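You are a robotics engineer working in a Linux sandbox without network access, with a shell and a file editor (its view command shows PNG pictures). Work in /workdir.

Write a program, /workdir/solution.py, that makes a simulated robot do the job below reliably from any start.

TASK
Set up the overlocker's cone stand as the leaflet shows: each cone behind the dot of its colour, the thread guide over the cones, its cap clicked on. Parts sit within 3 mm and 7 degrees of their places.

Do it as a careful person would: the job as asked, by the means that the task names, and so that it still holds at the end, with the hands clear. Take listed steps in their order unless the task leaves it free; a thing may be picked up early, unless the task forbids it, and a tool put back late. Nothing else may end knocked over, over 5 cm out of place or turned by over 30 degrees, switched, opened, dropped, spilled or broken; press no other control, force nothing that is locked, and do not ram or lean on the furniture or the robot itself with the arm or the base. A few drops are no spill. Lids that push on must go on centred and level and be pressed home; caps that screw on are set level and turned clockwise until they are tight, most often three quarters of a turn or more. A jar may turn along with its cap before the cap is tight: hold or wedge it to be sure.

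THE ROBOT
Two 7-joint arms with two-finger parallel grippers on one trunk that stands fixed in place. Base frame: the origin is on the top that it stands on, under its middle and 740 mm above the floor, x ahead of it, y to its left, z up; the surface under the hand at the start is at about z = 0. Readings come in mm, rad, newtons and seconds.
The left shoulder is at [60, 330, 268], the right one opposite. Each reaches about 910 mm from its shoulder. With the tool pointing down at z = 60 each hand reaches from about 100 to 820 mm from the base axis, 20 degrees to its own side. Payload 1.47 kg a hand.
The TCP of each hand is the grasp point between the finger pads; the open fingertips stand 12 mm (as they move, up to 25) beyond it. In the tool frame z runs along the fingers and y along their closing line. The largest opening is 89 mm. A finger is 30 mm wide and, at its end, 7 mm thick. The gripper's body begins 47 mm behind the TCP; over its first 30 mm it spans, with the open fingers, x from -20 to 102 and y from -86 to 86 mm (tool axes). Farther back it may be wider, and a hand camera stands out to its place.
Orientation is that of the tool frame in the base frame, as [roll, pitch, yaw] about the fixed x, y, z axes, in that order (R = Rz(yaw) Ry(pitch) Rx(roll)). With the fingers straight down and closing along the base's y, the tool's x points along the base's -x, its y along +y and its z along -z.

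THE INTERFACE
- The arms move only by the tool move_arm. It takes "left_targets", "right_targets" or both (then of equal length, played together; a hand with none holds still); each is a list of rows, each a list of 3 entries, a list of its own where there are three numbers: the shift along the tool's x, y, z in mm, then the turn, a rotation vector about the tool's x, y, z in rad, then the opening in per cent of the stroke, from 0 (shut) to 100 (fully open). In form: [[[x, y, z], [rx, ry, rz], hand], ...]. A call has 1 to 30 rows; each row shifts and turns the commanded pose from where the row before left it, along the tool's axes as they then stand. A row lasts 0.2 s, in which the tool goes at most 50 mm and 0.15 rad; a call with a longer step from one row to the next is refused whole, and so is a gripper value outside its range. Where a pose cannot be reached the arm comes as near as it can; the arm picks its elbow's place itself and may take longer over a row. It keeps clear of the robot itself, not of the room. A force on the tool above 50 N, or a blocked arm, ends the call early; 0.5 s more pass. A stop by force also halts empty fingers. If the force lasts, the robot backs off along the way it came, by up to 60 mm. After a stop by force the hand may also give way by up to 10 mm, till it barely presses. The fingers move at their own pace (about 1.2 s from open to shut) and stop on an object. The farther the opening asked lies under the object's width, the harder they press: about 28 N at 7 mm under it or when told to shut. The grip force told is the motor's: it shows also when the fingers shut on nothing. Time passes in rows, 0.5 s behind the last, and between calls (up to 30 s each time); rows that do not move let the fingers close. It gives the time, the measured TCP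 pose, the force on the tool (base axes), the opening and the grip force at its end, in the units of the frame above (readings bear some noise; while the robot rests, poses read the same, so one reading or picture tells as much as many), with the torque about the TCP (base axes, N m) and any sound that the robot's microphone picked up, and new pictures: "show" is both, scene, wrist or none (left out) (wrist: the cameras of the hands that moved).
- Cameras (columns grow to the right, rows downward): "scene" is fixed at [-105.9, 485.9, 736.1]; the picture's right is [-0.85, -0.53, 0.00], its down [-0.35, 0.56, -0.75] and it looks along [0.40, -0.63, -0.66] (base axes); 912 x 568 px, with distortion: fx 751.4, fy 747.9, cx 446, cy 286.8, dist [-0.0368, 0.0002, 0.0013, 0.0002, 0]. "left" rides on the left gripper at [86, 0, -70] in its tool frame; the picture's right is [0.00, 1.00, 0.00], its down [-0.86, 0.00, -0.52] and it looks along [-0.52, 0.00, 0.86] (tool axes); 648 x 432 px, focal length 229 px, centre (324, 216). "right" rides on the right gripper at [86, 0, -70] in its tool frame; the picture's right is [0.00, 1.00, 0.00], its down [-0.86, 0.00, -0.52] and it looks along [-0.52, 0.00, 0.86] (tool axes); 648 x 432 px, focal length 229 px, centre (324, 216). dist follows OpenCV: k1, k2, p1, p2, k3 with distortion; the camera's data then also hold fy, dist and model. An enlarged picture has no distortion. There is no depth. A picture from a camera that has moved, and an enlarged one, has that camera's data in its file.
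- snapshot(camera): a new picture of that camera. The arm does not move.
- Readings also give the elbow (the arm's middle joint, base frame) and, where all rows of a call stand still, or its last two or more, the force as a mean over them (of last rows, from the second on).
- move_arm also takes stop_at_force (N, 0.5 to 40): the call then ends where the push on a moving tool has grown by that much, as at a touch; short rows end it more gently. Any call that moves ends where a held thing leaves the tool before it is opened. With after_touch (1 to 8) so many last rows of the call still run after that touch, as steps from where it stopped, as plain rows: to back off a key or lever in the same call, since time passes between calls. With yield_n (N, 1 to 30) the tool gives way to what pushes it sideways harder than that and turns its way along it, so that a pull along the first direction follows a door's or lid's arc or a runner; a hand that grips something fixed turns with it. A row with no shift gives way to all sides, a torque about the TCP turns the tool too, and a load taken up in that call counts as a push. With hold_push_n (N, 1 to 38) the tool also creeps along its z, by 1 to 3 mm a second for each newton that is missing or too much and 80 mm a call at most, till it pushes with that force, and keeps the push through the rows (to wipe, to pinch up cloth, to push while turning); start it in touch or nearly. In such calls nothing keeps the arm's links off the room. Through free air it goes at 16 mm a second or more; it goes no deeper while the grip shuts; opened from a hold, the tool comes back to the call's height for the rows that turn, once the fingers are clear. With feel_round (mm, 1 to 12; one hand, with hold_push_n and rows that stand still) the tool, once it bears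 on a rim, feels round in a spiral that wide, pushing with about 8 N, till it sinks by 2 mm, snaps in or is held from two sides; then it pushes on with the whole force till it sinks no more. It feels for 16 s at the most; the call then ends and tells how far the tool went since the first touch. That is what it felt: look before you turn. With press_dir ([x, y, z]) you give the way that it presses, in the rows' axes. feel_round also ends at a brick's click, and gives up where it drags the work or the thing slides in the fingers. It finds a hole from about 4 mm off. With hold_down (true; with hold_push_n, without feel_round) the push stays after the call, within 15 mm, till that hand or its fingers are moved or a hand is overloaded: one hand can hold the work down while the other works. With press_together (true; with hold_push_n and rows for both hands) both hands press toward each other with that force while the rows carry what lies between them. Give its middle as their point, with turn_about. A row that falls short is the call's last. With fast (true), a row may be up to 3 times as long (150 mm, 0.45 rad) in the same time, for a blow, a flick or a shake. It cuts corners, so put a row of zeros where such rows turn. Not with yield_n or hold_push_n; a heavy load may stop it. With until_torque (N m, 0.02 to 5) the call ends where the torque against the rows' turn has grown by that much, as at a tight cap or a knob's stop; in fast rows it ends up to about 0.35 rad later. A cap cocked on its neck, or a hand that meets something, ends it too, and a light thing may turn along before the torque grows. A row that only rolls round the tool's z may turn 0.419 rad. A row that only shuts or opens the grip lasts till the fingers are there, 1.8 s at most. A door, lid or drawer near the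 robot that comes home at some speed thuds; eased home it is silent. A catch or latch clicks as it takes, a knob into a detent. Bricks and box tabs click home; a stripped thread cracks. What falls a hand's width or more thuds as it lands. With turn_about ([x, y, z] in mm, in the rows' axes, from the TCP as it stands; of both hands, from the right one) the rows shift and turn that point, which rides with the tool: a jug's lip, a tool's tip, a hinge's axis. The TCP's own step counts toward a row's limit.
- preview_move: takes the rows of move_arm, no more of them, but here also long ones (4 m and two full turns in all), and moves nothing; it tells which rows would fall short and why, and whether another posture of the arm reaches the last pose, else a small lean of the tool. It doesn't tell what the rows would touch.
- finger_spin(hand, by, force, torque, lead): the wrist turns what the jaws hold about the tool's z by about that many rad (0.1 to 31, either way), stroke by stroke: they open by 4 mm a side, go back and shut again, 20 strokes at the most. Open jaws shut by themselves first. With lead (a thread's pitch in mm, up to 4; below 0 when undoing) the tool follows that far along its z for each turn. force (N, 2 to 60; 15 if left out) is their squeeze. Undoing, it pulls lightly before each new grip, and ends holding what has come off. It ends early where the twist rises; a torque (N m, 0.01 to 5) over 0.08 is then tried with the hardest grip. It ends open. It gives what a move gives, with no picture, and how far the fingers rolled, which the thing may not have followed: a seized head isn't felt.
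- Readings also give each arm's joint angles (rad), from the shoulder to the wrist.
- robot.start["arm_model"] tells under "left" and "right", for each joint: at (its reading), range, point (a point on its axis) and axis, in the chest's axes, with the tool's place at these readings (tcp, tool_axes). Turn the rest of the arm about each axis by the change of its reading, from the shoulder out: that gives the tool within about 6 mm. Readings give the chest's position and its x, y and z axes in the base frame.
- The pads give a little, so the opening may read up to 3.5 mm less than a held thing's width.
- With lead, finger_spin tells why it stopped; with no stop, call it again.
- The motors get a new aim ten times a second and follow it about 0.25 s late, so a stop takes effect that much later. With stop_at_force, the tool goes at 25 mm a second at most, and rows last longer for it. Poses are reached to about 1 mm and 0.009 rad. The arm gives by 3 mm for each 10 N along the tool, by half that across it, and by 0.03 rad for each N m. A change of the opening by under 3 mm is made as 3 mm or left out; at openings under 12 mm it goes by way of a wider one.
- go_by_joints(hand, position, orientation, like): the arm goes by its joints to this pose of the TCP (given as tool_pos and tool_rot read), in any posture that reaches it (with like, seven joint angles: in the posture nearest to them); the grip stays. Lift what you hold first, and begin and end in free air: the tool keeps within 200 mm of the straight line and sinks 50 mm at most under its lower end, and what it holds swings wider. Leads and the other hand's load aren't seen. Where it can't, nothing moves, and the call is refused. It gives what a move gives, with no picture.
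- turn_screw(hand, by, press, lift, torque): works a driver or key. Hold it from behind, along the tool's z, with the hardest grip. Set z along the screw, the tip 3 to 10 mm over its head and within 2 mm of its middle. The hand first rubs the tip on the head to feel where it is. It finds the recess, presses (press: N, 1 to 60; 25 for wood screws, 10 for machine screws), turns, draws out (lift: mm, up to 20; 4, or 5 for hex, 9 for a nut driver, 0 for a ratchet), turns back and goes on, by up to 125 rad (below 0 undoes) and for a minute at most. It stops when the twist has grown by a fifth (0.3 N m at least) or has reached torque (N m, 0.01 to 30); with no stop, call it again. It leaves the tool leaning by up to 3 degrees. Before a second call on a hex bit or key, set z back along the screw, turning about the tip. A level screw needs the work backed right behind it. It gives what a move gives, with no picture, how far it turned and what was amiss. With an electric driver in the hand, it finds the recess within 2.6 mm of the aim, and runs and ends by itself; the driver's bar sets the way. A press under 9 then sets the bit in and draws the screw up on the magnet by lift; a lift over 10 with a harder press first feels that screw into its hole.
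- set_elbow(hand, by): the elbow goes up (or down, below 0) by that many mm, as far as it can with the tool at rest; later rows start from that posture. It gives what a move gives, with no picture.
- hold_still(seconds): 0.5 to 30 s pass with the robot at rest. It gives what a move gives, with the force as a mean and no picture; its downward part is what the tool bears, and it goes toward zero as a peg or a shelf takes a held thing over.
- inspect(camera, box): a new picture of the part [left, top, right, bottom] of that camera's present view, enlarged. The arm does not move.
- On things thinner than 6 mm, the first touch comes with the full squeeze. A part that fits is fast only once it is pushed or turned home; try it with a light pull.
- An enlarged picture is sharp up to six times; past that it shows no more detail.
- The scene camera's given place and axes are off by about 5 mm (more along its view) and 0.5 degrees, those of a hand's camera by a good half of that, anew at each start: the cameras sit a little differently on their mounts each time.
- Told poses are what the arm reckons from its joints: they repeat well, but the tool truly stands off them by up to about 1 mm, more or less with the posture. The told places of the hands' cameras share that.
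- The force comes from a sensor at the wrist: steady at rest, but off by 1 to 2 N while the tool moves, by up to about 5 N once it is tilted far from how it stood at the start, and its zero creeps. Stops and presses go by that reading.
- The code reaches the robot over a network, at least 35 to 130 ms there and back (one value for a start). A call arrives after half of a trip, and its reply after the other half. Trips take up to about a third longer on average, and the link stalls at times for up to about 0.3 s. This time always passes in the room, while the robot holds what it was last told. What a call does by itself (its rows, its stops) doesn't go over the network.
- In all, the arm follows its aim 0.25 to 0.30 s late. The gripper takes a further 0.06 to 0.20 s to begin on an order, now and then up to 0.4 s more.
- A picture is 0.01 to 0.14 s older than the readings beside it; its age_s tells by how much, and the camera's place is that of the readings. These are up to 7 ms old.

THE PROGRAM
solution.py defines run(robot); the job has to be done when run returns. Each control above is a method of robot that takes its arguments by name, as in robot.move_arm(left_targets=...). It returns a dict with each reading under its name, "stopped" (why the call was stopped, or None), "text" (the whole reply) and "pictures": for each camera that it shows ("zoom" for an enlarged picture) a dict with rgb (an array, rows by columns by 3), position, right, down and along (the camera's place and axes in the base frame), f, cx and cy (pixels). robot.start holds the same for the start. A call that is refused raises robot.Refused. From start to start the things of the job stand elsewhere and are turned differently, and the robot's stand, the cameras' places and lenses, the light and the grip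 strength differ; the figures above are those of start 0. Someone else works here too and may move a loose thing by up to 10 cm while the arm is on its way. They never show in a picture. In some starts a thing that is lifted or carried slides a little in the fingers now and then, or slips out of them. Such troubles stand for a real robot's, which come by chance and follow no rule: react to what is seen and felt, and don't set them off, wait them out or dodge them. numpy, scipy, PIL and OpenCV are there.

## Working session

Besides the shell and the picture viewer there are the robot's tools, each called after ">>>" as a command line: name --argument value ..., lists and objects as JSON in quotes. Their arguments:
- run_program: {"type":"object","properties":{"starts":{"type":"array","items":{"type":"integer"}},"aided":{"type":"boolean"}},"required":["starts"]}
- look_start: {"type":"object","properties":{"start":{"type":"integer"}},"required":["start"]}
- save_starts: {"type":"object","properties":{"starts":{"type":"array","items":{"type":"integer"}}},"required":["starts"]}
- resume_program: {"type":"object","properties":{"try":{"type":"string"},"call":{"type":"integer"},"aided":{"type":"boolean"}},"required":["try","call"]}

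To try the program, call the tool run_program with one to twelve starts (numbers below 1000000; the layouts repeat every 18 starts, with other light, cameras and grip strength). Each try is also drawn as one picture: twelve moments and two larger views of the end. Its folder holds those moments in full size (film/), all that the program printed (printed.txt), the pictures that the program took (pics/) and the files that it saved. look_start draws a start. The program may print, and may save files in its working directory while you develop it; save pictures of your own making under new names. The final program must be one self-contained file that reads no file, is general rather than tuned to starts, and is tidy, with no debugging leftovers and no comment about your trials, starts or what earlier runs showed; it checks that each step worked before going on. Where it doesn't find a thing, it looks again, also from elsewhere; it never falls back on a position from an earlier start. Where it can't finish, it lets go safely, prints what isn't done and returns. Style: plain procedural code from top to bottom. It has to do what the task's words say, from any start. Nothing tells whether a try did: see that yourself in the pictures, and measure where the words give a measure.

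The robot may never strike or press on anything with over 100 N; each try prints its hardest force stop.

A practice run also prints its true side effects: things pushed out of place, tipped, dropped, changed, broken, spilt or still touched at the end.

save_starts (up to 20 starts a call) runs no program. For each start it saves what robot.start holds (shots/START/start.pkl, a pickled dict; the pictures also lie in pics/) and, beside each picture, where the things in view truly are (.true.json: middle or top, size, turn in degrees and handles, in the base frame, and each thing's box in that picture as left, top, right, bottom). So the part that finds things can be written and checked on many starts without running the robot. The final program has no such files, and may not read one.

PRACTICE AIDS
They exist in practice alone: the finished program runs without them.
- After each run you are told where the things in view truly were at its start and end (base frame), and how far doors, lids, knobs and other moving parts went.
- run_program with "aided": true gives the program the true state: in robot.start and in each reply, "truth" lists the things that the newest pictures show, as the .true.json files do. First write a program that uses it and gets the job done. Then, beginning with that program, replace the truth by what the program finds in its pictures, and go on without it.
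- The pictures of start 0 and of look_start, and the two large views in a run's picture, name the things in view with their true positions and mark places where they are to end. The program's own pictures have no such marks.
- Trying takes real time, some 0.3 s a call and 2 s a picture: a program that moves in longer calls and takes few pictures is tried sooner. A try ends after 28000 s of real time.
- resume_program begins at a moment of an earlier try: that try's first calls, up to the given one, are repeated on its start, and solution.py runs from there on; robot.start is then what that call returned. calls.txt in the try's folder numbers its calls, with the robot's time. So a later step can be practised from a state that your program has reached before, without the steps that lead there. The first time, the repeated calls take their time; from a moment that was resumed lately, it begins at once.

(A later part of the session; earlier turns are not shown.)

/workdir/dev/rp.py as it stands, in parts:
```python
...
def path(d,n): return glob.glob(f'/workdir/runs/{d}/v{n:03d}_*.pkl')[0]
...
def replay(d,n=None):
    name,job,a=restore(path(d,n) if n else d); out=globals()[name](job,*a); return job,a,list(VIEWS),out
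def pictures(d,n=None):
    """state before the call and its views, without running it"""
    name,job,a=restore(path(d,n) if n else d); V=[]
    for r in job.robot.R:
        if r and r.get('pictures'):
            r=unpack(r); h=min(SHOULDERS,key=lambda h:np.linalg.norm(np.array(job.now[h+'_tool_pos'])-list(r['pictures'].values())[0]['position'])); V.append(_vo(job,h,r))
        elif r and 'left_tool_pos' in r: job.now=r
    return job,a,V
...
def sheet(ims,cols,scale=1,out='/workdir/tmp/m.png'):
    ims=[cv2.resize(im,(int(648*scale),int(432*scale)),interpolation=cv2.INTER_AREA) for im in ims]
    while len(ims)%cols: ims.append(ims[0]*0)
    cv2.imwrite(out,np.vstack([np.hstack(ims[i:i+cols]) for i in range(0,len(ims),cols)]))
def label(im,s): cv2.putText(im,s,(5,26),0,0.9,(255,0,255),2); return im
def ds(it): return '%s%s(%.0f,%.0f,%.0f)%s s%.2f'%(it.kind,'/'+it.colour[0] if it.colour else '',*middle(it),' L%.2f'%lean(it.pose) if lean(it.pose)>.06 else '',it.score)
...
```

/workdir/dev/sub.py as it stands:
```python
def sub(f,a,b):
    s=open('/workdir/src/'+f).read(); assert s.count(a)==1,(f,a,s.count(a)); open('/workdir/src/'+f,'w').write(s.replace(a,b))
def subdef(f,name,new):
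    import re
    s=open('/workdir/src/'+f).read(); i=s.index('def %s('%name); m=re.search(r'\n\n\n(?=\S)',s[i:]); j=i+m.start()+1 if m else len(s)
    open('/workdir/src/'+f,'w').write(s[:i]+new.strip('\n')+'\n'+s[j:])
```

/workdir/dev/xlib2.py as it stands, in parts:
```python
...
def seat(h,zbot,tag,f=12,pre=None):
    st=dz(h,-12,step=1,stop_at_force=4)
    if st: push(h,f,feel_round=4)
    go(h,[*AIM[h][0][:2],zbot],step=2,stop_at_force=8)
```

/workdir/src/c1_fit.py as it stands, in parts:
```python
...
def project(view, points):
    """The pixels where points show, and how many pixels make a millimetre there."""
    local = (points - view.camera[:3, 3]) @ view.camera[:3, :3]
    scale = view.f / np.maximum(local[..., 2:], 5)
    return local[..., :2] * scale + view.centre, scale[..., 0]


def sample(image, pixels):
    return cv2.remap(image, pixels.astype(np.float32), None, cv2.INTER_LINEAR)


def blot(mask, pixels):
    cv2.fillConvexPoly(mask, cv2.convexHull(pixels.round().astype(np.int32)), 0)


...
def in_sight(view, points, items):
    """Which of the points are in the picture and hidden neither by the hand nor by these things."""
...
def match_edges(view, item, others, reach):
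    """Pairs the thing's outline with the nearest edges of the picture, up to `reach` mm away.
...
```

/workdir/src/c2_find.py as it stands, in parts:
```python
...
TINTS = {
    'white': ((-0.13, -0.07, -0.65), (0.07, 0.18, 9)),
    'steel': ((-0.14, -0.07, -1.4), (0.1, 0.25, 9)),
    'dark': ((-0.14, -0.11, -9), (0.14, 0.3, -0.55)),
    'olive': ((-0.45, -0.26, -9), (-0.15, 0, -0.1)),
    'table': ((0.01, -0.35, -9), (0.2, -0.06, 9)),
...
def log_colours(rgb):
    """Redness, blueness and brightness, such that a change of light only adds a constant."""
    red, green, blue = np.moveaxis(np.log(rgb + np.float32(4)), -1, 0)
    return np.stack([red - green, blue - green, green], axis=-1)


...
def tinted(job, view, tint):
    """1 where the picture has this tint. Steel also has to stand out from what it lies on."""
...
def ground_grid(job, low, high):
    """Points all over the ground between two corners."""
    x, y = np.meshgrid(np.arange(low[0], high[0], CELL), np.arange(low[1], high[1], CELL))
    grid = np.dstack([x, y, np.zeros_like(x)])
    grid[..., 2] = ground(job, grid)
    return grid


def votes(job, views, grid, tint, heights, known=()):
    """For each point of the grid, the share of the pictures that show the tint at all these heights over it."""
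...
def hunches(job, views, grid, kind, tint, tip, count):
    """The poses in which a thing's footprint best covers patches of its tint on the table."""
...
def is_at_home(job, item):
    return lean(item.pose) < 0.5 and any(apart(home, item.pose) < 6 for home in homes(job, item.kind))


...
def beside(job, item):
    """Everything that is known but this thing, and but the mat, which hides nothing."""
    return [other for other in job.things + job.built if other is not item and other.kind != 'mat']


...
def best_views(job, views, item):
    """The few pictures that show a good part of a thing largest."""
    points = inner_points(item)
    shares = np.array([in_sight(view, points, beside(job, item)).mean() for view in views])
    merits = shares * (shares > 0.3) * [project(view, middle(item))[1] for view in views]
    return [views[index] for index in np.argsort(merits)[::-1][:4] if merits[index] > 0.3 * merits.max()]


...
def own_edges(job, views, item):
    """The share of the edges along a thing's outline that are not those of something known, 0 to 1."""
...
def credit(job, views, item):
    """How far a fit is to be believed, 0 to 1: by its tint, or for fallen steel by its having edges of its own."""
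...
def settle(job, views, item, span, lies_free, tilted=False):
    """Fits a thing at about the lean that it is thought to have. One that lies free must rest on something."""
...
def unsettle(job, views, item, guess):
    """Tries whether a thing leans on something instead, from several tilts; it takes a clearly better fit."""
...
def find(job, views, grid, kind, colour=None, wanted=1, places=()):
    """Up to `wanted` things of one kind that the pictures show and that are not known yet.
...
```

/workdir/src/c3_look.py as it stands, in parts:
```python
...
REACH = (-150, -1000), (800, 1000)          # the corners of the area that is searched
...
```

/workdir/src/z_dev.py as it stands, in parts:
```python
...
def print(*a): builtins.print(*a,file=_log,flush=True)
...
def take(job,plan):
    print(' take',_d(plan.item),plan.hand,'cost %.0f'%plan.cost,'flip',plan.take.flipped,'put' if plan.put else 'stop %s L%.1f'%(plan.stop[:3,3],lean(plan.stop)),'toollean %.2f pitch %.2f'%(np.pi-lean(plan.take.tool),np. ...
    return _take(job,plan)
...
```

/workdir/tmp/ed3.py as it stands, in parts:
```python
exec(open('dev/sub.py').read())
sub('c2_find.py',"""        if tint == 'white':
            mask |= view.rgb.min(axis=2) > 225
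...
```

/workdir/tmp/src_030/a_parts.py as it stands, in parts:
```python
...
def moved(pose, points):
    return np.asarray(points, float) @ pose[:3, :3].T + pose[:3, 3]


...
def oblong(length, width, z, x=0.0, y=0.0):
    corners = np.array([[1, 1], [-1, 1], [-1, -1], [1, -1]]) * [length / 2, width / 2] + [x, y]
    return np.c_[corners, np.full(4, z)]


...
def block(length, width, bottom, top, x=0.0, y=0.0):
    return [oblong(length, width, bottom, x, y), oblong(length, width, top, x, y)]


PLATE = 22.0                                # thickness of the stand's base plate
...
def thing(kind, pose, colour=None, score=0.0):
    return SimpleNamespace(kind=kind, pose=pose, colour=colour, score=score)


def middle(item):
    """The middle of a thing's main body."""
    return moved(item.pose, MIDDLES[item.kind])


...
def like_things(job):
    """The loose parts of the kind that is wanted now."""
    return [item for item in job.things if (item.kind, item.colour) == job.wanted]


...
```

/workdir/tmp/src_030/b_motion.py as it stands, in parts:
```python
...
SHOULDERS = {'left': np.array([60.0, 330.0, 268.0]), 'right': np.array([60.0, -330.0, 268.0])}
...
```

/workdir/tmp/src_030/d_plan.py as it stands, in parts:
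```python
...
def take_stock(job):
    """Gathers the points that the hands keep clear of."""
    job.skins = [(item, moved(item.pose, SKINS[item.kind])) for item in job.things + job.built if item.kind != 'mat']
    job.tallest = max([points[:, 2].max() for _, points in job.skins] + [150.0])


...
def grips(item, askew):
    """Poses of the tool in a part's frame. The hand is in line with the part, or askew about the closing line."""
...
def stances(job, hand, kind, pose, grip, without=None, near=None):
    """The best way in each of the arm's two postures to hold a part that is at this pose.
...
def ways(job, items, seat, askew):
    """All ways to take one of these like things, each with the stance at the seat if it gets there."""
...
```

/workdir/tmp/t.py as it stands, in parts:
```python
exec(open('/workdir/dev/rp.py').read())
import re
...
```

View /workdir/tmp/m.png

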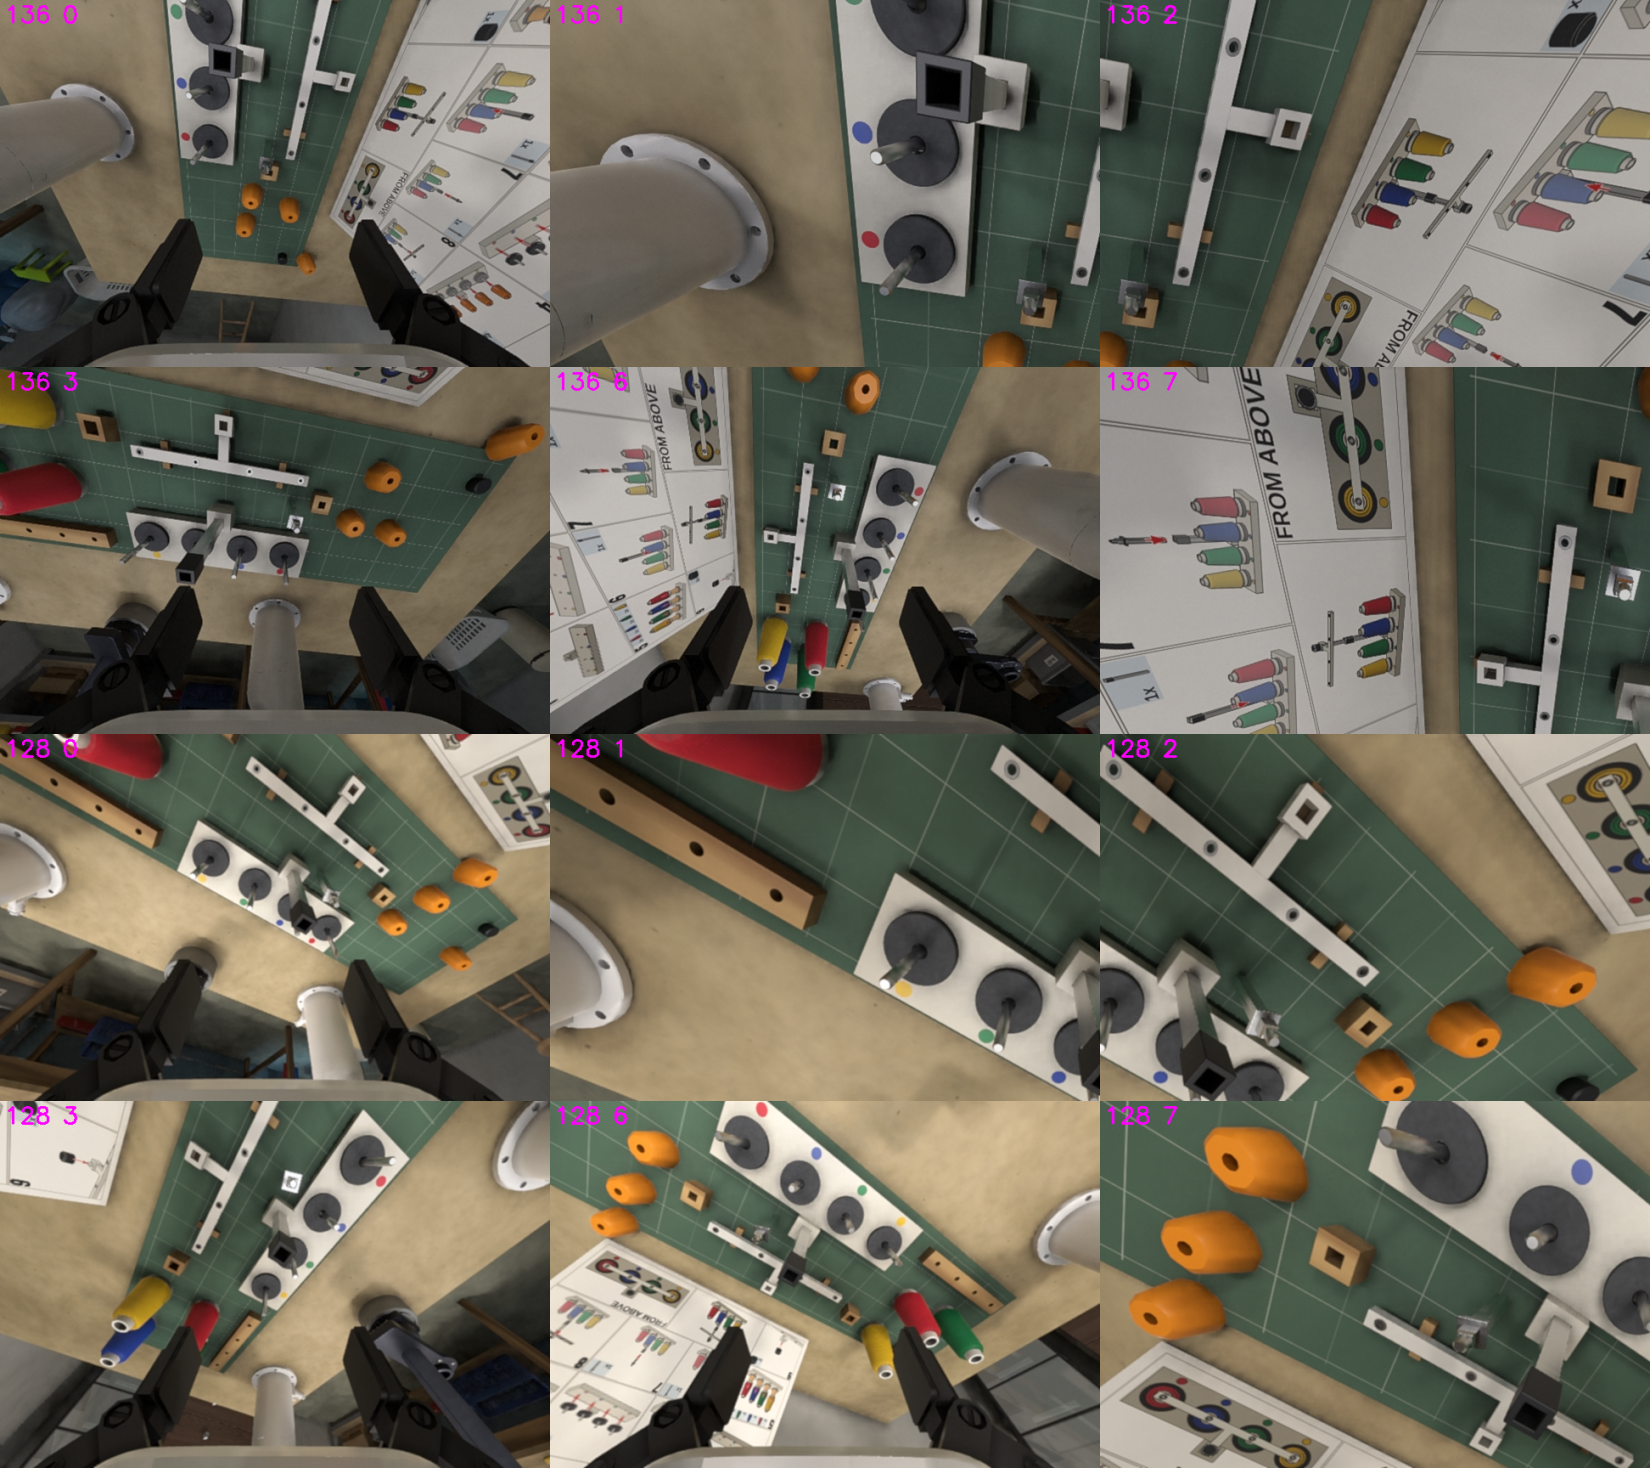

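```bash
cd /workdir && export OMP_NUM_THREADS=1 OPENBLAS_NUM_THREADS=1 && python3 - <<'E'
exec(open('dev/rp.py').read())
for d,n in (('031_start127',23),('031_start134',19),('031_start128',33)):
    job,a,V,out=replay(d,n)
    print(d,[ds(i) for i in job.things]); print(' barred',[(a,b[:3,3]) for a,b in job.barred], 'refuted',[ds(i) for i in job.refuted])
    items=like_things(job)
    for askew in (False,True):
        P=ways(job,items,job.seat,askew); print(askew,[(ds(p.item),p.hand,round(p.cost),p.take.flipped,p.stops) for p in sorted(P,key=lambda p:p.cost)[:5]])
    for h in SHOULDERS:
        for g in grips(items[0],False):
            print(h,{k:round(v.cost) for k,v in stances(job,h,'pin',items[0].pose,g,items[0]).items()},{k:round(v.cost) for k,v in stances(job,h,'pin',job.seat,g,items[0]).items()},job.seat[:3,3])
E
```

```text
031_start127 ['cone/r(273,46,60) s0.55', 'cone/b(382,144,60) s0.56', 'cone/g(272,146,60) s0.53', 'cone/y(372,46,60) s0.53', 'holder(282,-414,28) s0.69', 'holder(276,-619,28) s0.68', 'holder(390,-380,28) s0.68', 'holder(413,-512,28) s0.66', 'guide(336,-198,27) s0.53', 'felt(314,-514,14) s0.62', 'felt(190,-499,14) s0.59', 'felt(172,-638,16) L0.49 s0.48', 'thick mast(356,-35,77) s0.39', 'thin mast(307,-353,52) s0.44', 'cap(388,-655,12) L1.57 s0.51', 'felt(11,-531,5) s0.48', 'pin(182,173,59) s0.49']
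 barred [(('right', True), array([170. ,  73.6,  89.4]))] refuted []
False []
True []
left {True: 3} {False: 7} [ 207.5 -160.8   13. ]
right {False: 15} {True: 3} [ 207.5 -160.8   13. ]
031_start134 ['cone/r(322,44,60) s0.66', 'cone/b(421,145,60) s0.64', 'cone/g(322,145,60) s0.55', 'cone/y(426,68,60) s0.60', 'holder(331,-413,28) s0.66', 'holder(416,-378,28) s0.61', 'holder(349,-583,28) s0.53', 'holder(487,-518,24) L0.30 s0.45', 'guide(387,-200,25) s0.61', 'felt(209,-499,14) s0.62', 'felt(328,-488,14) s0.53', 'felt(212,-395,14) s0.45', 'thick mast(406,-35,75) s0.63', 'thin mast(356,-353,52) s0.40', 'cap(412,-596,19) s0.45', 'pin(308,92,13) L1.57 s0.41']
 barred [] refuted []
False []
True []
031_start128 ['cone/r(322,193,60) s0.56', 'cone/b(422,295,60) s0.45', 'cone/g(307,287,60) s0.41', 'cone/y(422,193,60) s0.49', 'holder(399,-284,28) s0.69', 'holder(346,-449,28) s0.65', 'holder(467,-299,28) s0.60', 'holder(331,-266,28) s0.53', 'guide(386,-51,26) s0.52', 'felt(331,-353,14) s0.55', 'felt(200,-262,14) s0.54', 'felt(72,-425,5) s0.41', 'felt(258,-456,14) s0.40', 'thick mast(405,112,77) s0.49', 'thin mast(355,-204,52) s0.41', 'cap(423,-440,19) s0.52', 'pin(232,273,58) s0.48']
 barred [] refuted []
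False [('pin(232,273,58) s0.48', 'left', 18, True, 0)]
True []
left {True: 4} {False: 2, True: 10} [256.8  65.5  13.5]
right {} {False: 2, True: 12} [256.8  65.5  13.5]
```

```bash
cd /workdir && export OMP_NUM_THREADS=1 OPENBLAS_NUM_THREADS=1 && cat dev/t_steel.py | head -60; python3 - <<'E'
exec(open('dev/rp.py').read())
ims=[]
for d,n,c in (('031_start139',4,(274,-293,35)),('031_start128',4,(277,-184,35)),('031_start141',4,(163,72,9)),('031_start136',9,(247,-38,31))):
    job,a,V=pictures(d,n)
    sc=[]
    for v in V:
        p,s=project(v,np.array(c,float)); ok=sample(v.clear,p[None,None])[0,0]>.5
        sc.append(s*ok)
    for i in np.argsort(sc)[::-1][:3]:
        v=V[i]; p,s=project(v,np.array(c,float)); h=int(75*s)
        for im in (v.rgb[...,::-1].copy(),cv2.cvtColor((tinted(job,v,'steel')*255).astype(np.uint8),cv2.COLOR_GRAY2BGR)):
            im=cv2.getRectSubPix(im,(3*h,2*h),tuple(map(float,p))); ims.append(label(cv2.resize(im,(648,432)),'%s %d %.1f'%(d[-3:],i,s)))
sheet(ims,6,0.45)
E
```

```text
exec(open('/workdir/dev/rp.py').read())
import re
def load(f):
    F=open(f,'rb'); R=[]
    try:
        while 1: R.append(pickle.load(F))
    except EOFError: pass
    return R[0] if len(R)==1 else R
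def build():
    S=[]
    for f in sorted(glob.glob('/workdir/runs/020_*/rec.pkl')):
        R=load(f); pins=[t['centre'] for r in R[:12] for t in r['truth'] if t['name']=='spool pin' and t['tilt']==0]
        x=pins[0][0]; y=[p[1] for p in pins]; y0=min((0,50,100,150,200,300),key=lambda d:sum(min(abs(v-d-17-52*k) for k in range(4)) for v in y))
        for n,r in enumerate(R):
            if r['tag']!='drop': continue
            p=dict(r['pic']); 
            p['rgb']=cv2.imread(f[:-7]+'p%03d.png'%n)[...,::-1].copy()
            T=r['tool']; h=r['hand']
            job=NS(mounts={h:np.eye(4)},now={h+'_grip_width':r['w'],h+'_tool_pos':T[:3,3],h+'_tool_rot':Rotation.from_matrix(T[:3,:3]).as_euler('xyz')},things=[],whites={})
            job.plate=thing('plate',shift(x+25,y0-200,9)); job.mat=thing('mat',shift(x+100,y0-200,0)); job.built=[job.mat,job.plate]
            v=_vo(job,h,{'pictures':{'zoom':p}})
            for t in r['truth']:
                k={'spool pin':'pin','thick mast':'thick mast','thin mast':'thin mast'}.get(t['name'])
                if not k or t['tilt']<60: continue
                best=None
                for dy in (0,90,180,270):
                    it=thing(k,shift(*t['centre'])@turn(z=np.radians(t['yaw']+dy))@turn(y=np.pi/2)@shift(z=-HANDLING[k].height/2))
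                    if in_sight(v,inner_points(it),[]).mean()<0.9: continue
                    it.score=fit([v],it,[job.plate],shift(*middle(it)),(3,3,.4,.02,.02,.1),(9,9,0))
                    if not best or it.score>best.score: best=it
                if best:
                    fit([v],job.plate,[best],job.plate.pose,(3,3,.1,0,0,.01),(9,9,0)); v.edges={}
                    S.append(('real',f.split('/')[-2],pickle.dumps((job,v,best))))
    for lg in sorted(glob.glob('/workdir/runs/029_*/log.txt')+glob.glob('/workdir/runs/030_*/log.txt')):
        d=lg.split('/')[-2]
        for l in open(lg):
            m=re.match(r'\s+v(\d+) measure_loose.* pin\(.* L1.* s(0\.\d+)',l)
            if m and float(m[2])>0.4:
                job,a,V,out=replay(d,int(m[1])); job.robot=None; job.lenses=None; V[0].edges={}; job.skins=None; job.now=None
                S.append(('phantom',d+':'+m[1],pickle.dumps((job,V[0],a[1]))))
    pickle.dump(S,open('/workdir/tmp/steel.pkl','wb'))
if not os.path.exists('/workdir/tmp/steel.pkl'): build()
S=pickle.load(open('/workdir/tmp/steel.pkl','rb'))
def groups(v,it,job,discount):
    m=match_edges(v,it,beside(job,it),0.7)
    if not m: return np.zeros(4),0
    w=m.weights.copy(); pts,across=outline(v,it,beside(job,it)); px,sc=project(v,pts)
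    if discount:
        for o in job.built+[t for t in job.things if t is not it]:
            q,qa=outline(v,o,[])
            if len(q)==0: continue
            qp=project(v,q)[0]; d=px[:,None]-qp; near=(np.linalg.norm(d,axis=2)<6*sc[:,None])&(np.abs((d*qa).sum(axis=2))<2*sc[:,None])&(np.abs(across@qa.T)>0.9)
            w[near.any(axis=1)]=0
    loc=moved(inverse(it.pose),m.points); eye=moved(inverse(it.pose),v.camera[:3,3]); H=HANDLING[it.kind].height
    g=np.where(loc[:,2]<2,2,np.where(loc[:,2]>H-2,3,loc[:,0]*eye[1]>loc[:,1]*eye[0]))
    return np.array([w[g==k].mean() if (g==k).sum()>4 else np.nan for k in range(4)]),w.mean()
if __name__=='__main__':
  ims=[]
  np.set_printoptions(precision=2)
  for tag,d,b in S:
```

View /workdir/tmp/m.png

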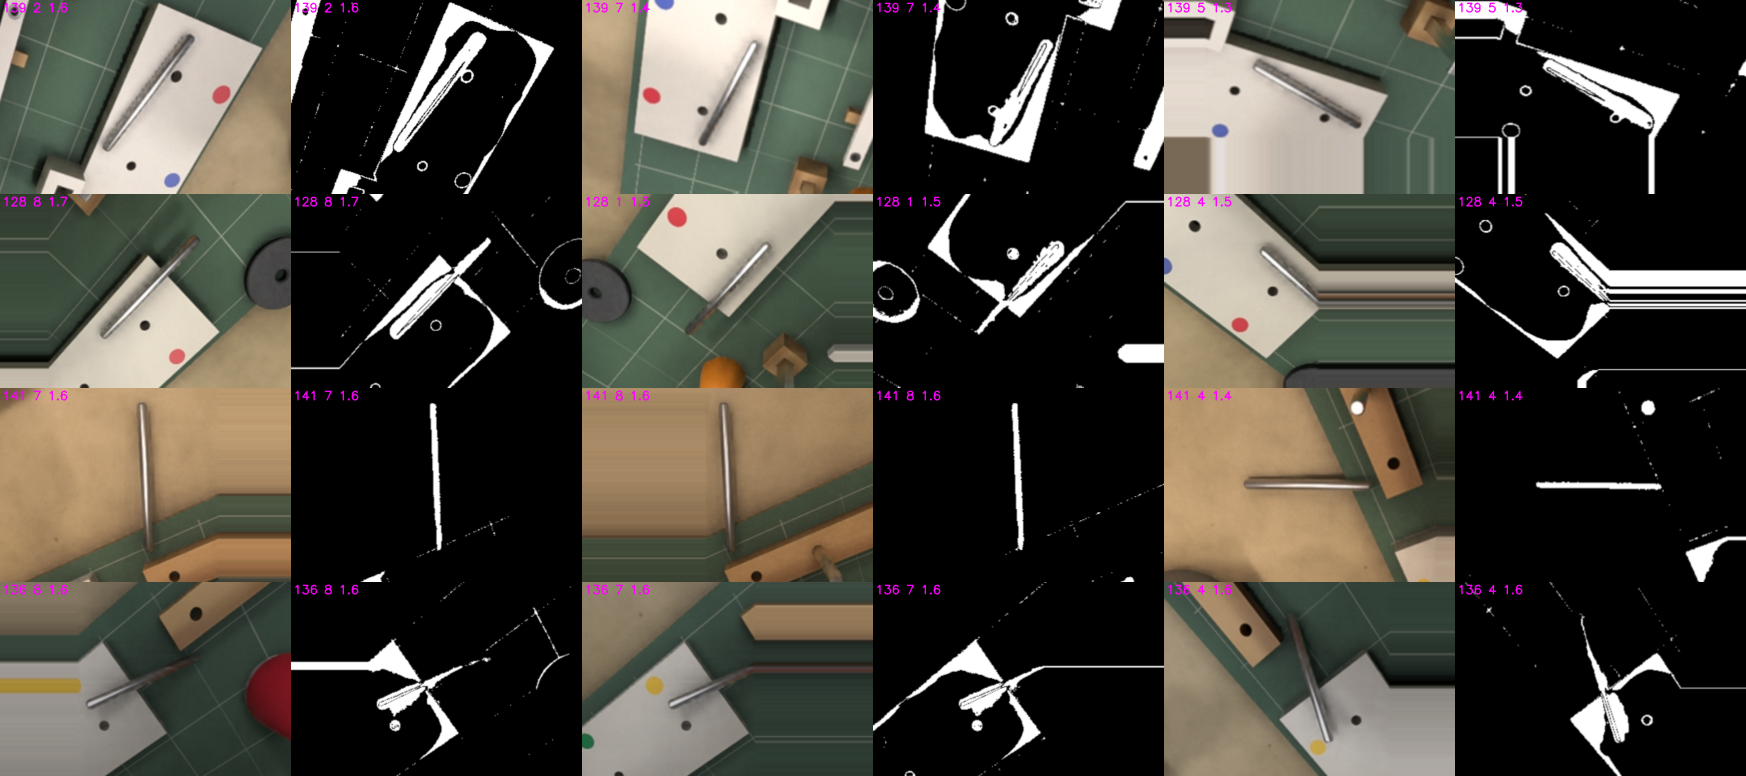

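```bash
cd /workdir && export OMP_NUM_THREADS=1 OPENBLAS_NUM_THREADS=1 && cat > dev/t_pin.py <<'E'
exec(open('/workdir/dev/rp.py').read())
CASES=[('031_start139',n,(274,-293,35)) for n in (4,12,20,26,27,28,29)]+[('031_start128',n,(277,-184,35)) for n in (4,7,10,13,14)]+[('031_start141',n,(163,72,9)) for n in (4,12)]+[('031_start141',25,(311,-191,29))]+[('031_start136',n,(247,-38,31)) for n in (9,17)]+[('031_start132',4,(252,-9,35))]+[('031_start134',n,(308,92,13)) for n in (19,20,21,22,23)]
CASES=[c+('pin',) for c in CASES]
def one(c):
    d,n,c,kind=c
    job,a,V=pictures(d,n); c=np.array(c,float); job.refuted=[]
    job.things=[t for t in job.things if not(t.kind==kind and (t.score<.45 or not is_at_home(job,t)))]; take_stock(job)
    grid=ground_grid(job,*(REACH if 'survey' in path(d,n) else (c[:2]-400,c[:2]+400))); t=time.process_time()
    H=hunches(job,V,grid,kind,'steel',1.571,8)[::2]
    rank=[i for i,p in enumerate(H) if np.linalg.norm(middle(thing(kind,p))[:2]-c[:2])<15]
    F=find(job,V,grid,kind,None,2)
    return '%s %d rank %s %s %.0fs'%(d[-3:],n,rank,' '.join(ds(f)+('*' if np.linalg.norm(middle(f)-c)<6 else '') for f in F),time.process_time()-t)
if __name__=='__main__':
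    from multiprocessing import Pool
    with Pool(4) as p:
        for r in p.map(one,CASES,1): print(r)
E
nproc; time python3 dev/t_pin.py
```

```text
1
139 4 rank [1] pin(630,-555,4) L1.57 s0.33 8s
139 12 rank [] pin(616,-534,11) L1.42 s0.44 pin(252,-332,44) L1.84 s0.36 8s
139 20 rank [0] pin(295,-295,13) L1.57 s0.38 6s
139 26 rank []  17s
139 27 rank [0]  15s
139 28 rank [] pin(672,91,5) L1.55 s0.32 12s
139 29 rank []  17s
128 4 rank [1] pin(272,-185,34) L1.55 s0.38* 13s
128 7 rank [2] pin(278,-183,35) L1.61 s0.35* pin(649,171,10) L1.71 s0.33 15s
128 10 rank [6]  12s
128 13 rank [] pin(261,106,24) L1.82 s0.36 pin(279,-184,43) L1.40 s0.32 11s
128 14 rank [] pin(539,-373,4) L1.57 s0.36 pin(560,-408,10) L1.45 s0.35 6s
141 4 rank [6]  6s
141 12 rank [6] pin(377,-124,13) L1.57 s0.32 9s
141 25 rank [0] pin(311,-189,29) L1.92 s0.50* pin(689,-151,13) L1.38 s0.43 14s
136 9 rank [1]  11s
136 17 rank [2] pin(248,-37,33) L1.78 s0.38* 13s
132 4 rank [0] pin(251,-9,36) L1.55 s0.49* pin(380,-8,34) L1.56 s0.34 17s
134 19 rank [0] pin(701,-31,15) L1.80 s0.51 pin(699,-60,4) L1.57 s0.46 11s
134 20 rank [0] pin(309,94,13) L1.57 s0.46* pin(704,-328,4) L1.57 s0.33 16s
134 21 rank [3] pin(307,90,15) L1.61 s0.46* 13s
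134 22 rank [0] pin(684,312,9) L1.67 s0.54 pin(309,90,14) L1.55 s0.46* 13s
134 23 rank [0] pin(310,94,15) L1.62 s0.53* pin(689,-334,6) L1.62 s0.32 9s
real	2m19.326s
user	4m34.179s
sys	0m1.320s
```

```bash
cd /workdir && export OMP_NUM_THREADS=1 OPENBLAS_NUM_THREADS=1 && python3 - <<'E'
exec(open('dev/rp.py').read())
ims=[]
for d,n,c in (('031_start139',4,(274,-293,35)),('031_start139',20,(274,-293,35)),('031_start128',4,(277,-184,35)),('031_start141',4,(163,72,9)),('031_start136',9,(247,-38,31))):
    job,a,V=pictures(d,n); c=np.array(c,float); kind='pin'
    job.things=[t for t in job.things if not(t.kind==kind and (t.score<.45 or not is_at_home(job,t)))]; take_stock(job)
    grid=ground_grid(job,c[:2]-400,c[:2]+400)
    H=hunches(job,V,grid,kind,'steel',1.571,8)[::2]
    p=min(H,key=lambda p:np.linalg.norm(middle(thing(kind,p))[:2]-c[:2]))
    it=thing(kind,p); near=best_views(job,V,it); print(d,n,'hunch',ds(it),end=' ')
    settle(job,near,it,12,True); print('settled',ds(it),end=' '); unsettle(job,near,it,p); print('un',ds(it),'own %.2f credit %.2f'%(own_edges(job,near,it),credit(job,near,it)))
    sh=votes(job,V,grid,'steel',[6.4],job.things+job.built)
    ims.append(cv2.cvtColor(cv2.resize((np.clip(sh,0,1)*255).astype(np.uint8)[67:200,33:233],(648,432)),cv2.COLOR_GRAY2BGR))
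    for v in (near+near)[:3]:
        q,s=project(v,c); h=int(50*s)
        big=NS(**vars(v)); k=432/(2*h)
        im=cv2.resize(cv2.getRectSubPix(v.rgb[...,::-1].copy(),(3*h,2*h),tuple(map(float,q))),(648,432),interpolation=cv2.INTER_CUBIC)
        m=match_edges(v,it,beside(job,it),0.7)
        if m:
          for u,w in zip((project(v,m.points)[0]-q)*k+[323.5,215.5],m.weights): cv2.circle(im,tuple(int(round(x)) for x in u),3,(0,int(255*min(1,w*2)),int(255*min(1,2-w*2))),-1)
        ims.append(im)
sheet(ims,4,0.6)
E
```

```text
031_start139 4 hunch pin(288,-294,34) L1.57 s0.00 settled pin(290,-301,34) L1.57 s0.32 un pin(290,-301,34) L1.57 s0.32 own 0.14 credit 0.34
031_start139 20 hunch pin(288,-291,34) L1.57 s0.00 settled pin(295,-295,13) L1.57 s0.38 un pin(295,-295,13) L1.57 s0.38 own 1.00 credit 1.00
031_start128 4 hunch pin(273,-185,35) L1.57 s0.00 settled pin(272,-185,35) L1.58 s0.34 un pin(272,-185,34) L1.55 s0.38 own 1.00 credit 1.00
031_start141 4 hunch pin(165,71,4) L1.57 s0.00 settled pin(163,75,13) L1.57 s0.35 un pin(163,75,13) L1.57 s0.35 own 0.94 credit 1.00
031_start136 9 hunch pin(249,-51,36) L1.57 s0.00 settled pin(243,-52,36) L1.58 s0.30 un pin(243,-52,36) L1.58 s0.30 own 0.05 credit 1.00
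```

View /workdir/tmp/m.png

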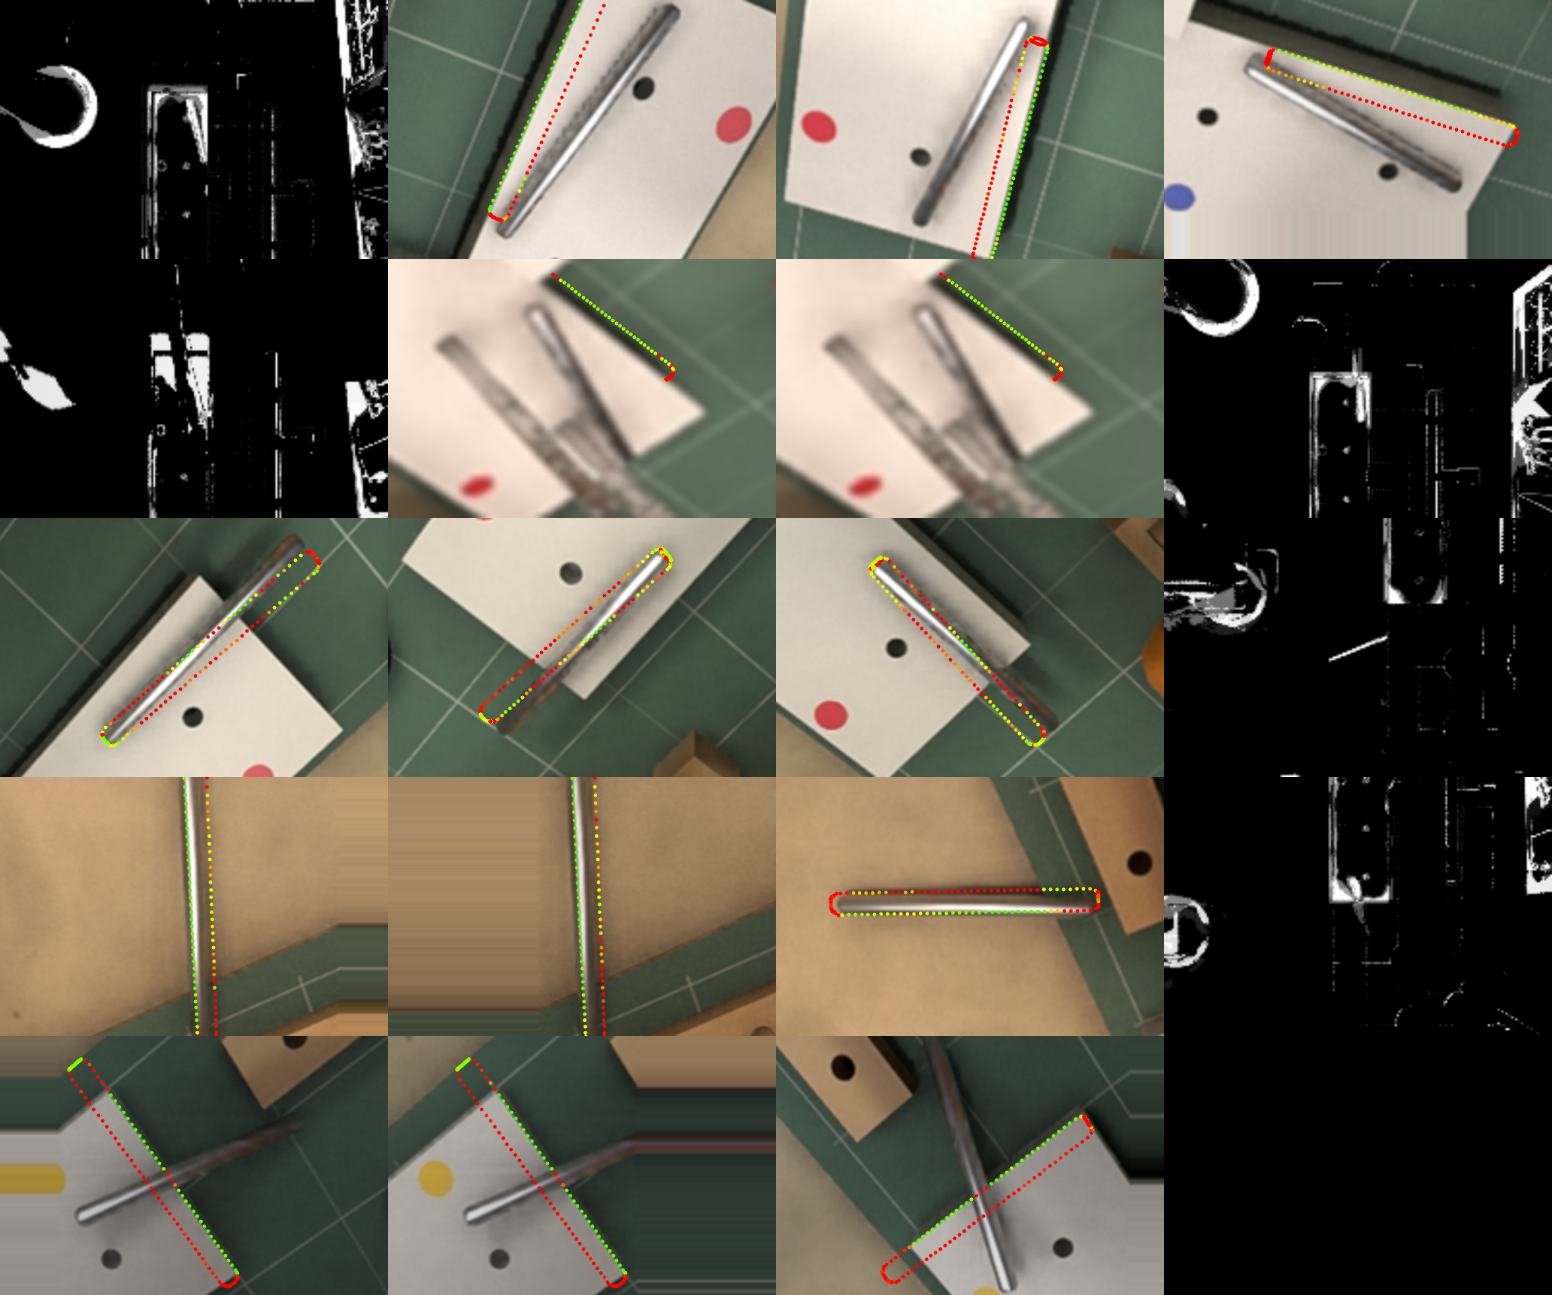

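```bash
cd /workdir && export OMP_NUM_THREADS=1 OPENBLAS_NUM_THREADS=1 && cp -r src tmp/src_031 && cat dev/sub.py && python3 - <<'E'
exec(open('dev/sub.py').read())
subdef('c2_find.py','tinted','''def stands_out(job, view, colours):
    """Where a picture differs from the ground nearby. On the white plate, only what is darker counts."""
    background = log_colours(cv2.medianBlur(view.rgb, 1 + 2 * int(view.f / 12)))
    mask = np.uint8(np.linalg.norm((colours - background) * [1, 1, 0.8], axis=2) > 0.1)
    off_top = np.ones_like(mask)
    blot(mask, project(view, moved(job.plate.pose, np.vstack(block(89, 307, 0, PLATE, -7))))[0])
    blot(off_top, project(view, moved(job.plate.pose, oblong(83, 301, PLATE, -7)))[0])
    size = int(view.f / 12)
    darker = cv2.morphologyEx(colours[..., 2], cv2.MORPH_BLACKHAT, np.ones((size, size))) > 0.3
    return np.where(off_top, mask, cv2.morphologyEx(np.uint8(darker), cv2.MORPH_CLOSE, np.ones((size // 5,) * 2))) > 0


def tinted(job, view, tint):
    """1 where the picture has this tint. Steel also has to stand out from what it lies on."""
    if tint not in view.tints:
        colours = log_colours(cv2.GaussianBlur(view.rgb, (0, 0), 0.7))
        mask = cv2.inRange(colours - job.whites[view.hand], *np.array(TINTS[tint], float)) > 0
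        if tint == 'white':                     # burnt-out and very dim pixels have no hue to go by
            mask |= view.rgb.min(axis=2) > 225
        elif tint == 'dark':
            mask |= colours[..., 2] < job.whites[view.hand][2] - 2.1
        elif tint == 'steel':
            mask &= stands_out(job, view, colours)
        view.tints[tint] = np.packbits(mask)
    return np.unpackbits(view.tints[tint], count=view.clear.size).reshape(view.clear.shape).astype(np.float32)
''')
E
cat > dev/t_mask.py <<'E'
exec(open('/workdir/dev/rp.py').read())
ims=[]
for d,n,c in (('031_start139',4,(274,-293,35)),('031_start128',4,(277,-184,35)),('031_start141',25,(311,-191,29)),('031_start136',9,(247,-38,31)),('031_start134',19,(308,92,13)),('031_start136',67,(335,-310,95))):
    job,a,V=pictures(d,n)
    sc=[]
    for v in V:
        p,s=project(v,np.array(c,float)); ok=in_sight(v,np.array([c],float)+[0,0,4],job.things+job.built)[0]
        sc.append(s*ok)
    for i in np.argsort(sc)[::-1][:3]:
        v=V[i]; p,s=project(v,np.array(c,float)); h=int(65*s)
        for im in (v.rgb[...,::-1].copy(),cv2.cvtColor((tinted(job,v,'steel')*255).astype(np.uint8),cv2.COLOR_GRAY2BGR)):
            im=cv2.getRectSubPix(im,(3*h,2*h),tuple(map(float,p))); ims.append(label(cv2.resize(im,(648,432)),'%s %d %.1f'%(d[-3:],i,s)))
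sheet(ims,6,0.42)
E
python3 dev/t_mask.py
```

```text
def sub(f,a,b):
    s=open('/workdir/src/'+f).read(); assert s.count(a)==1,(f,a,s.count(a)); open('/workdir/src/'+f,'w').write(s.replace(a,b))
def subdef(f,name,new):
    import re
    s=open('/workdir/src/'+f).read(); i=s.index('def %s('%name); m=re.search(r'\n\n\n(?=\S)',s[i:]); j=i+m.start()+1 if m else len(s)
    open('/workdir/src/'+f,'w').write(s[:i]+new.strip('\n')+'\n'+s[j:])
```

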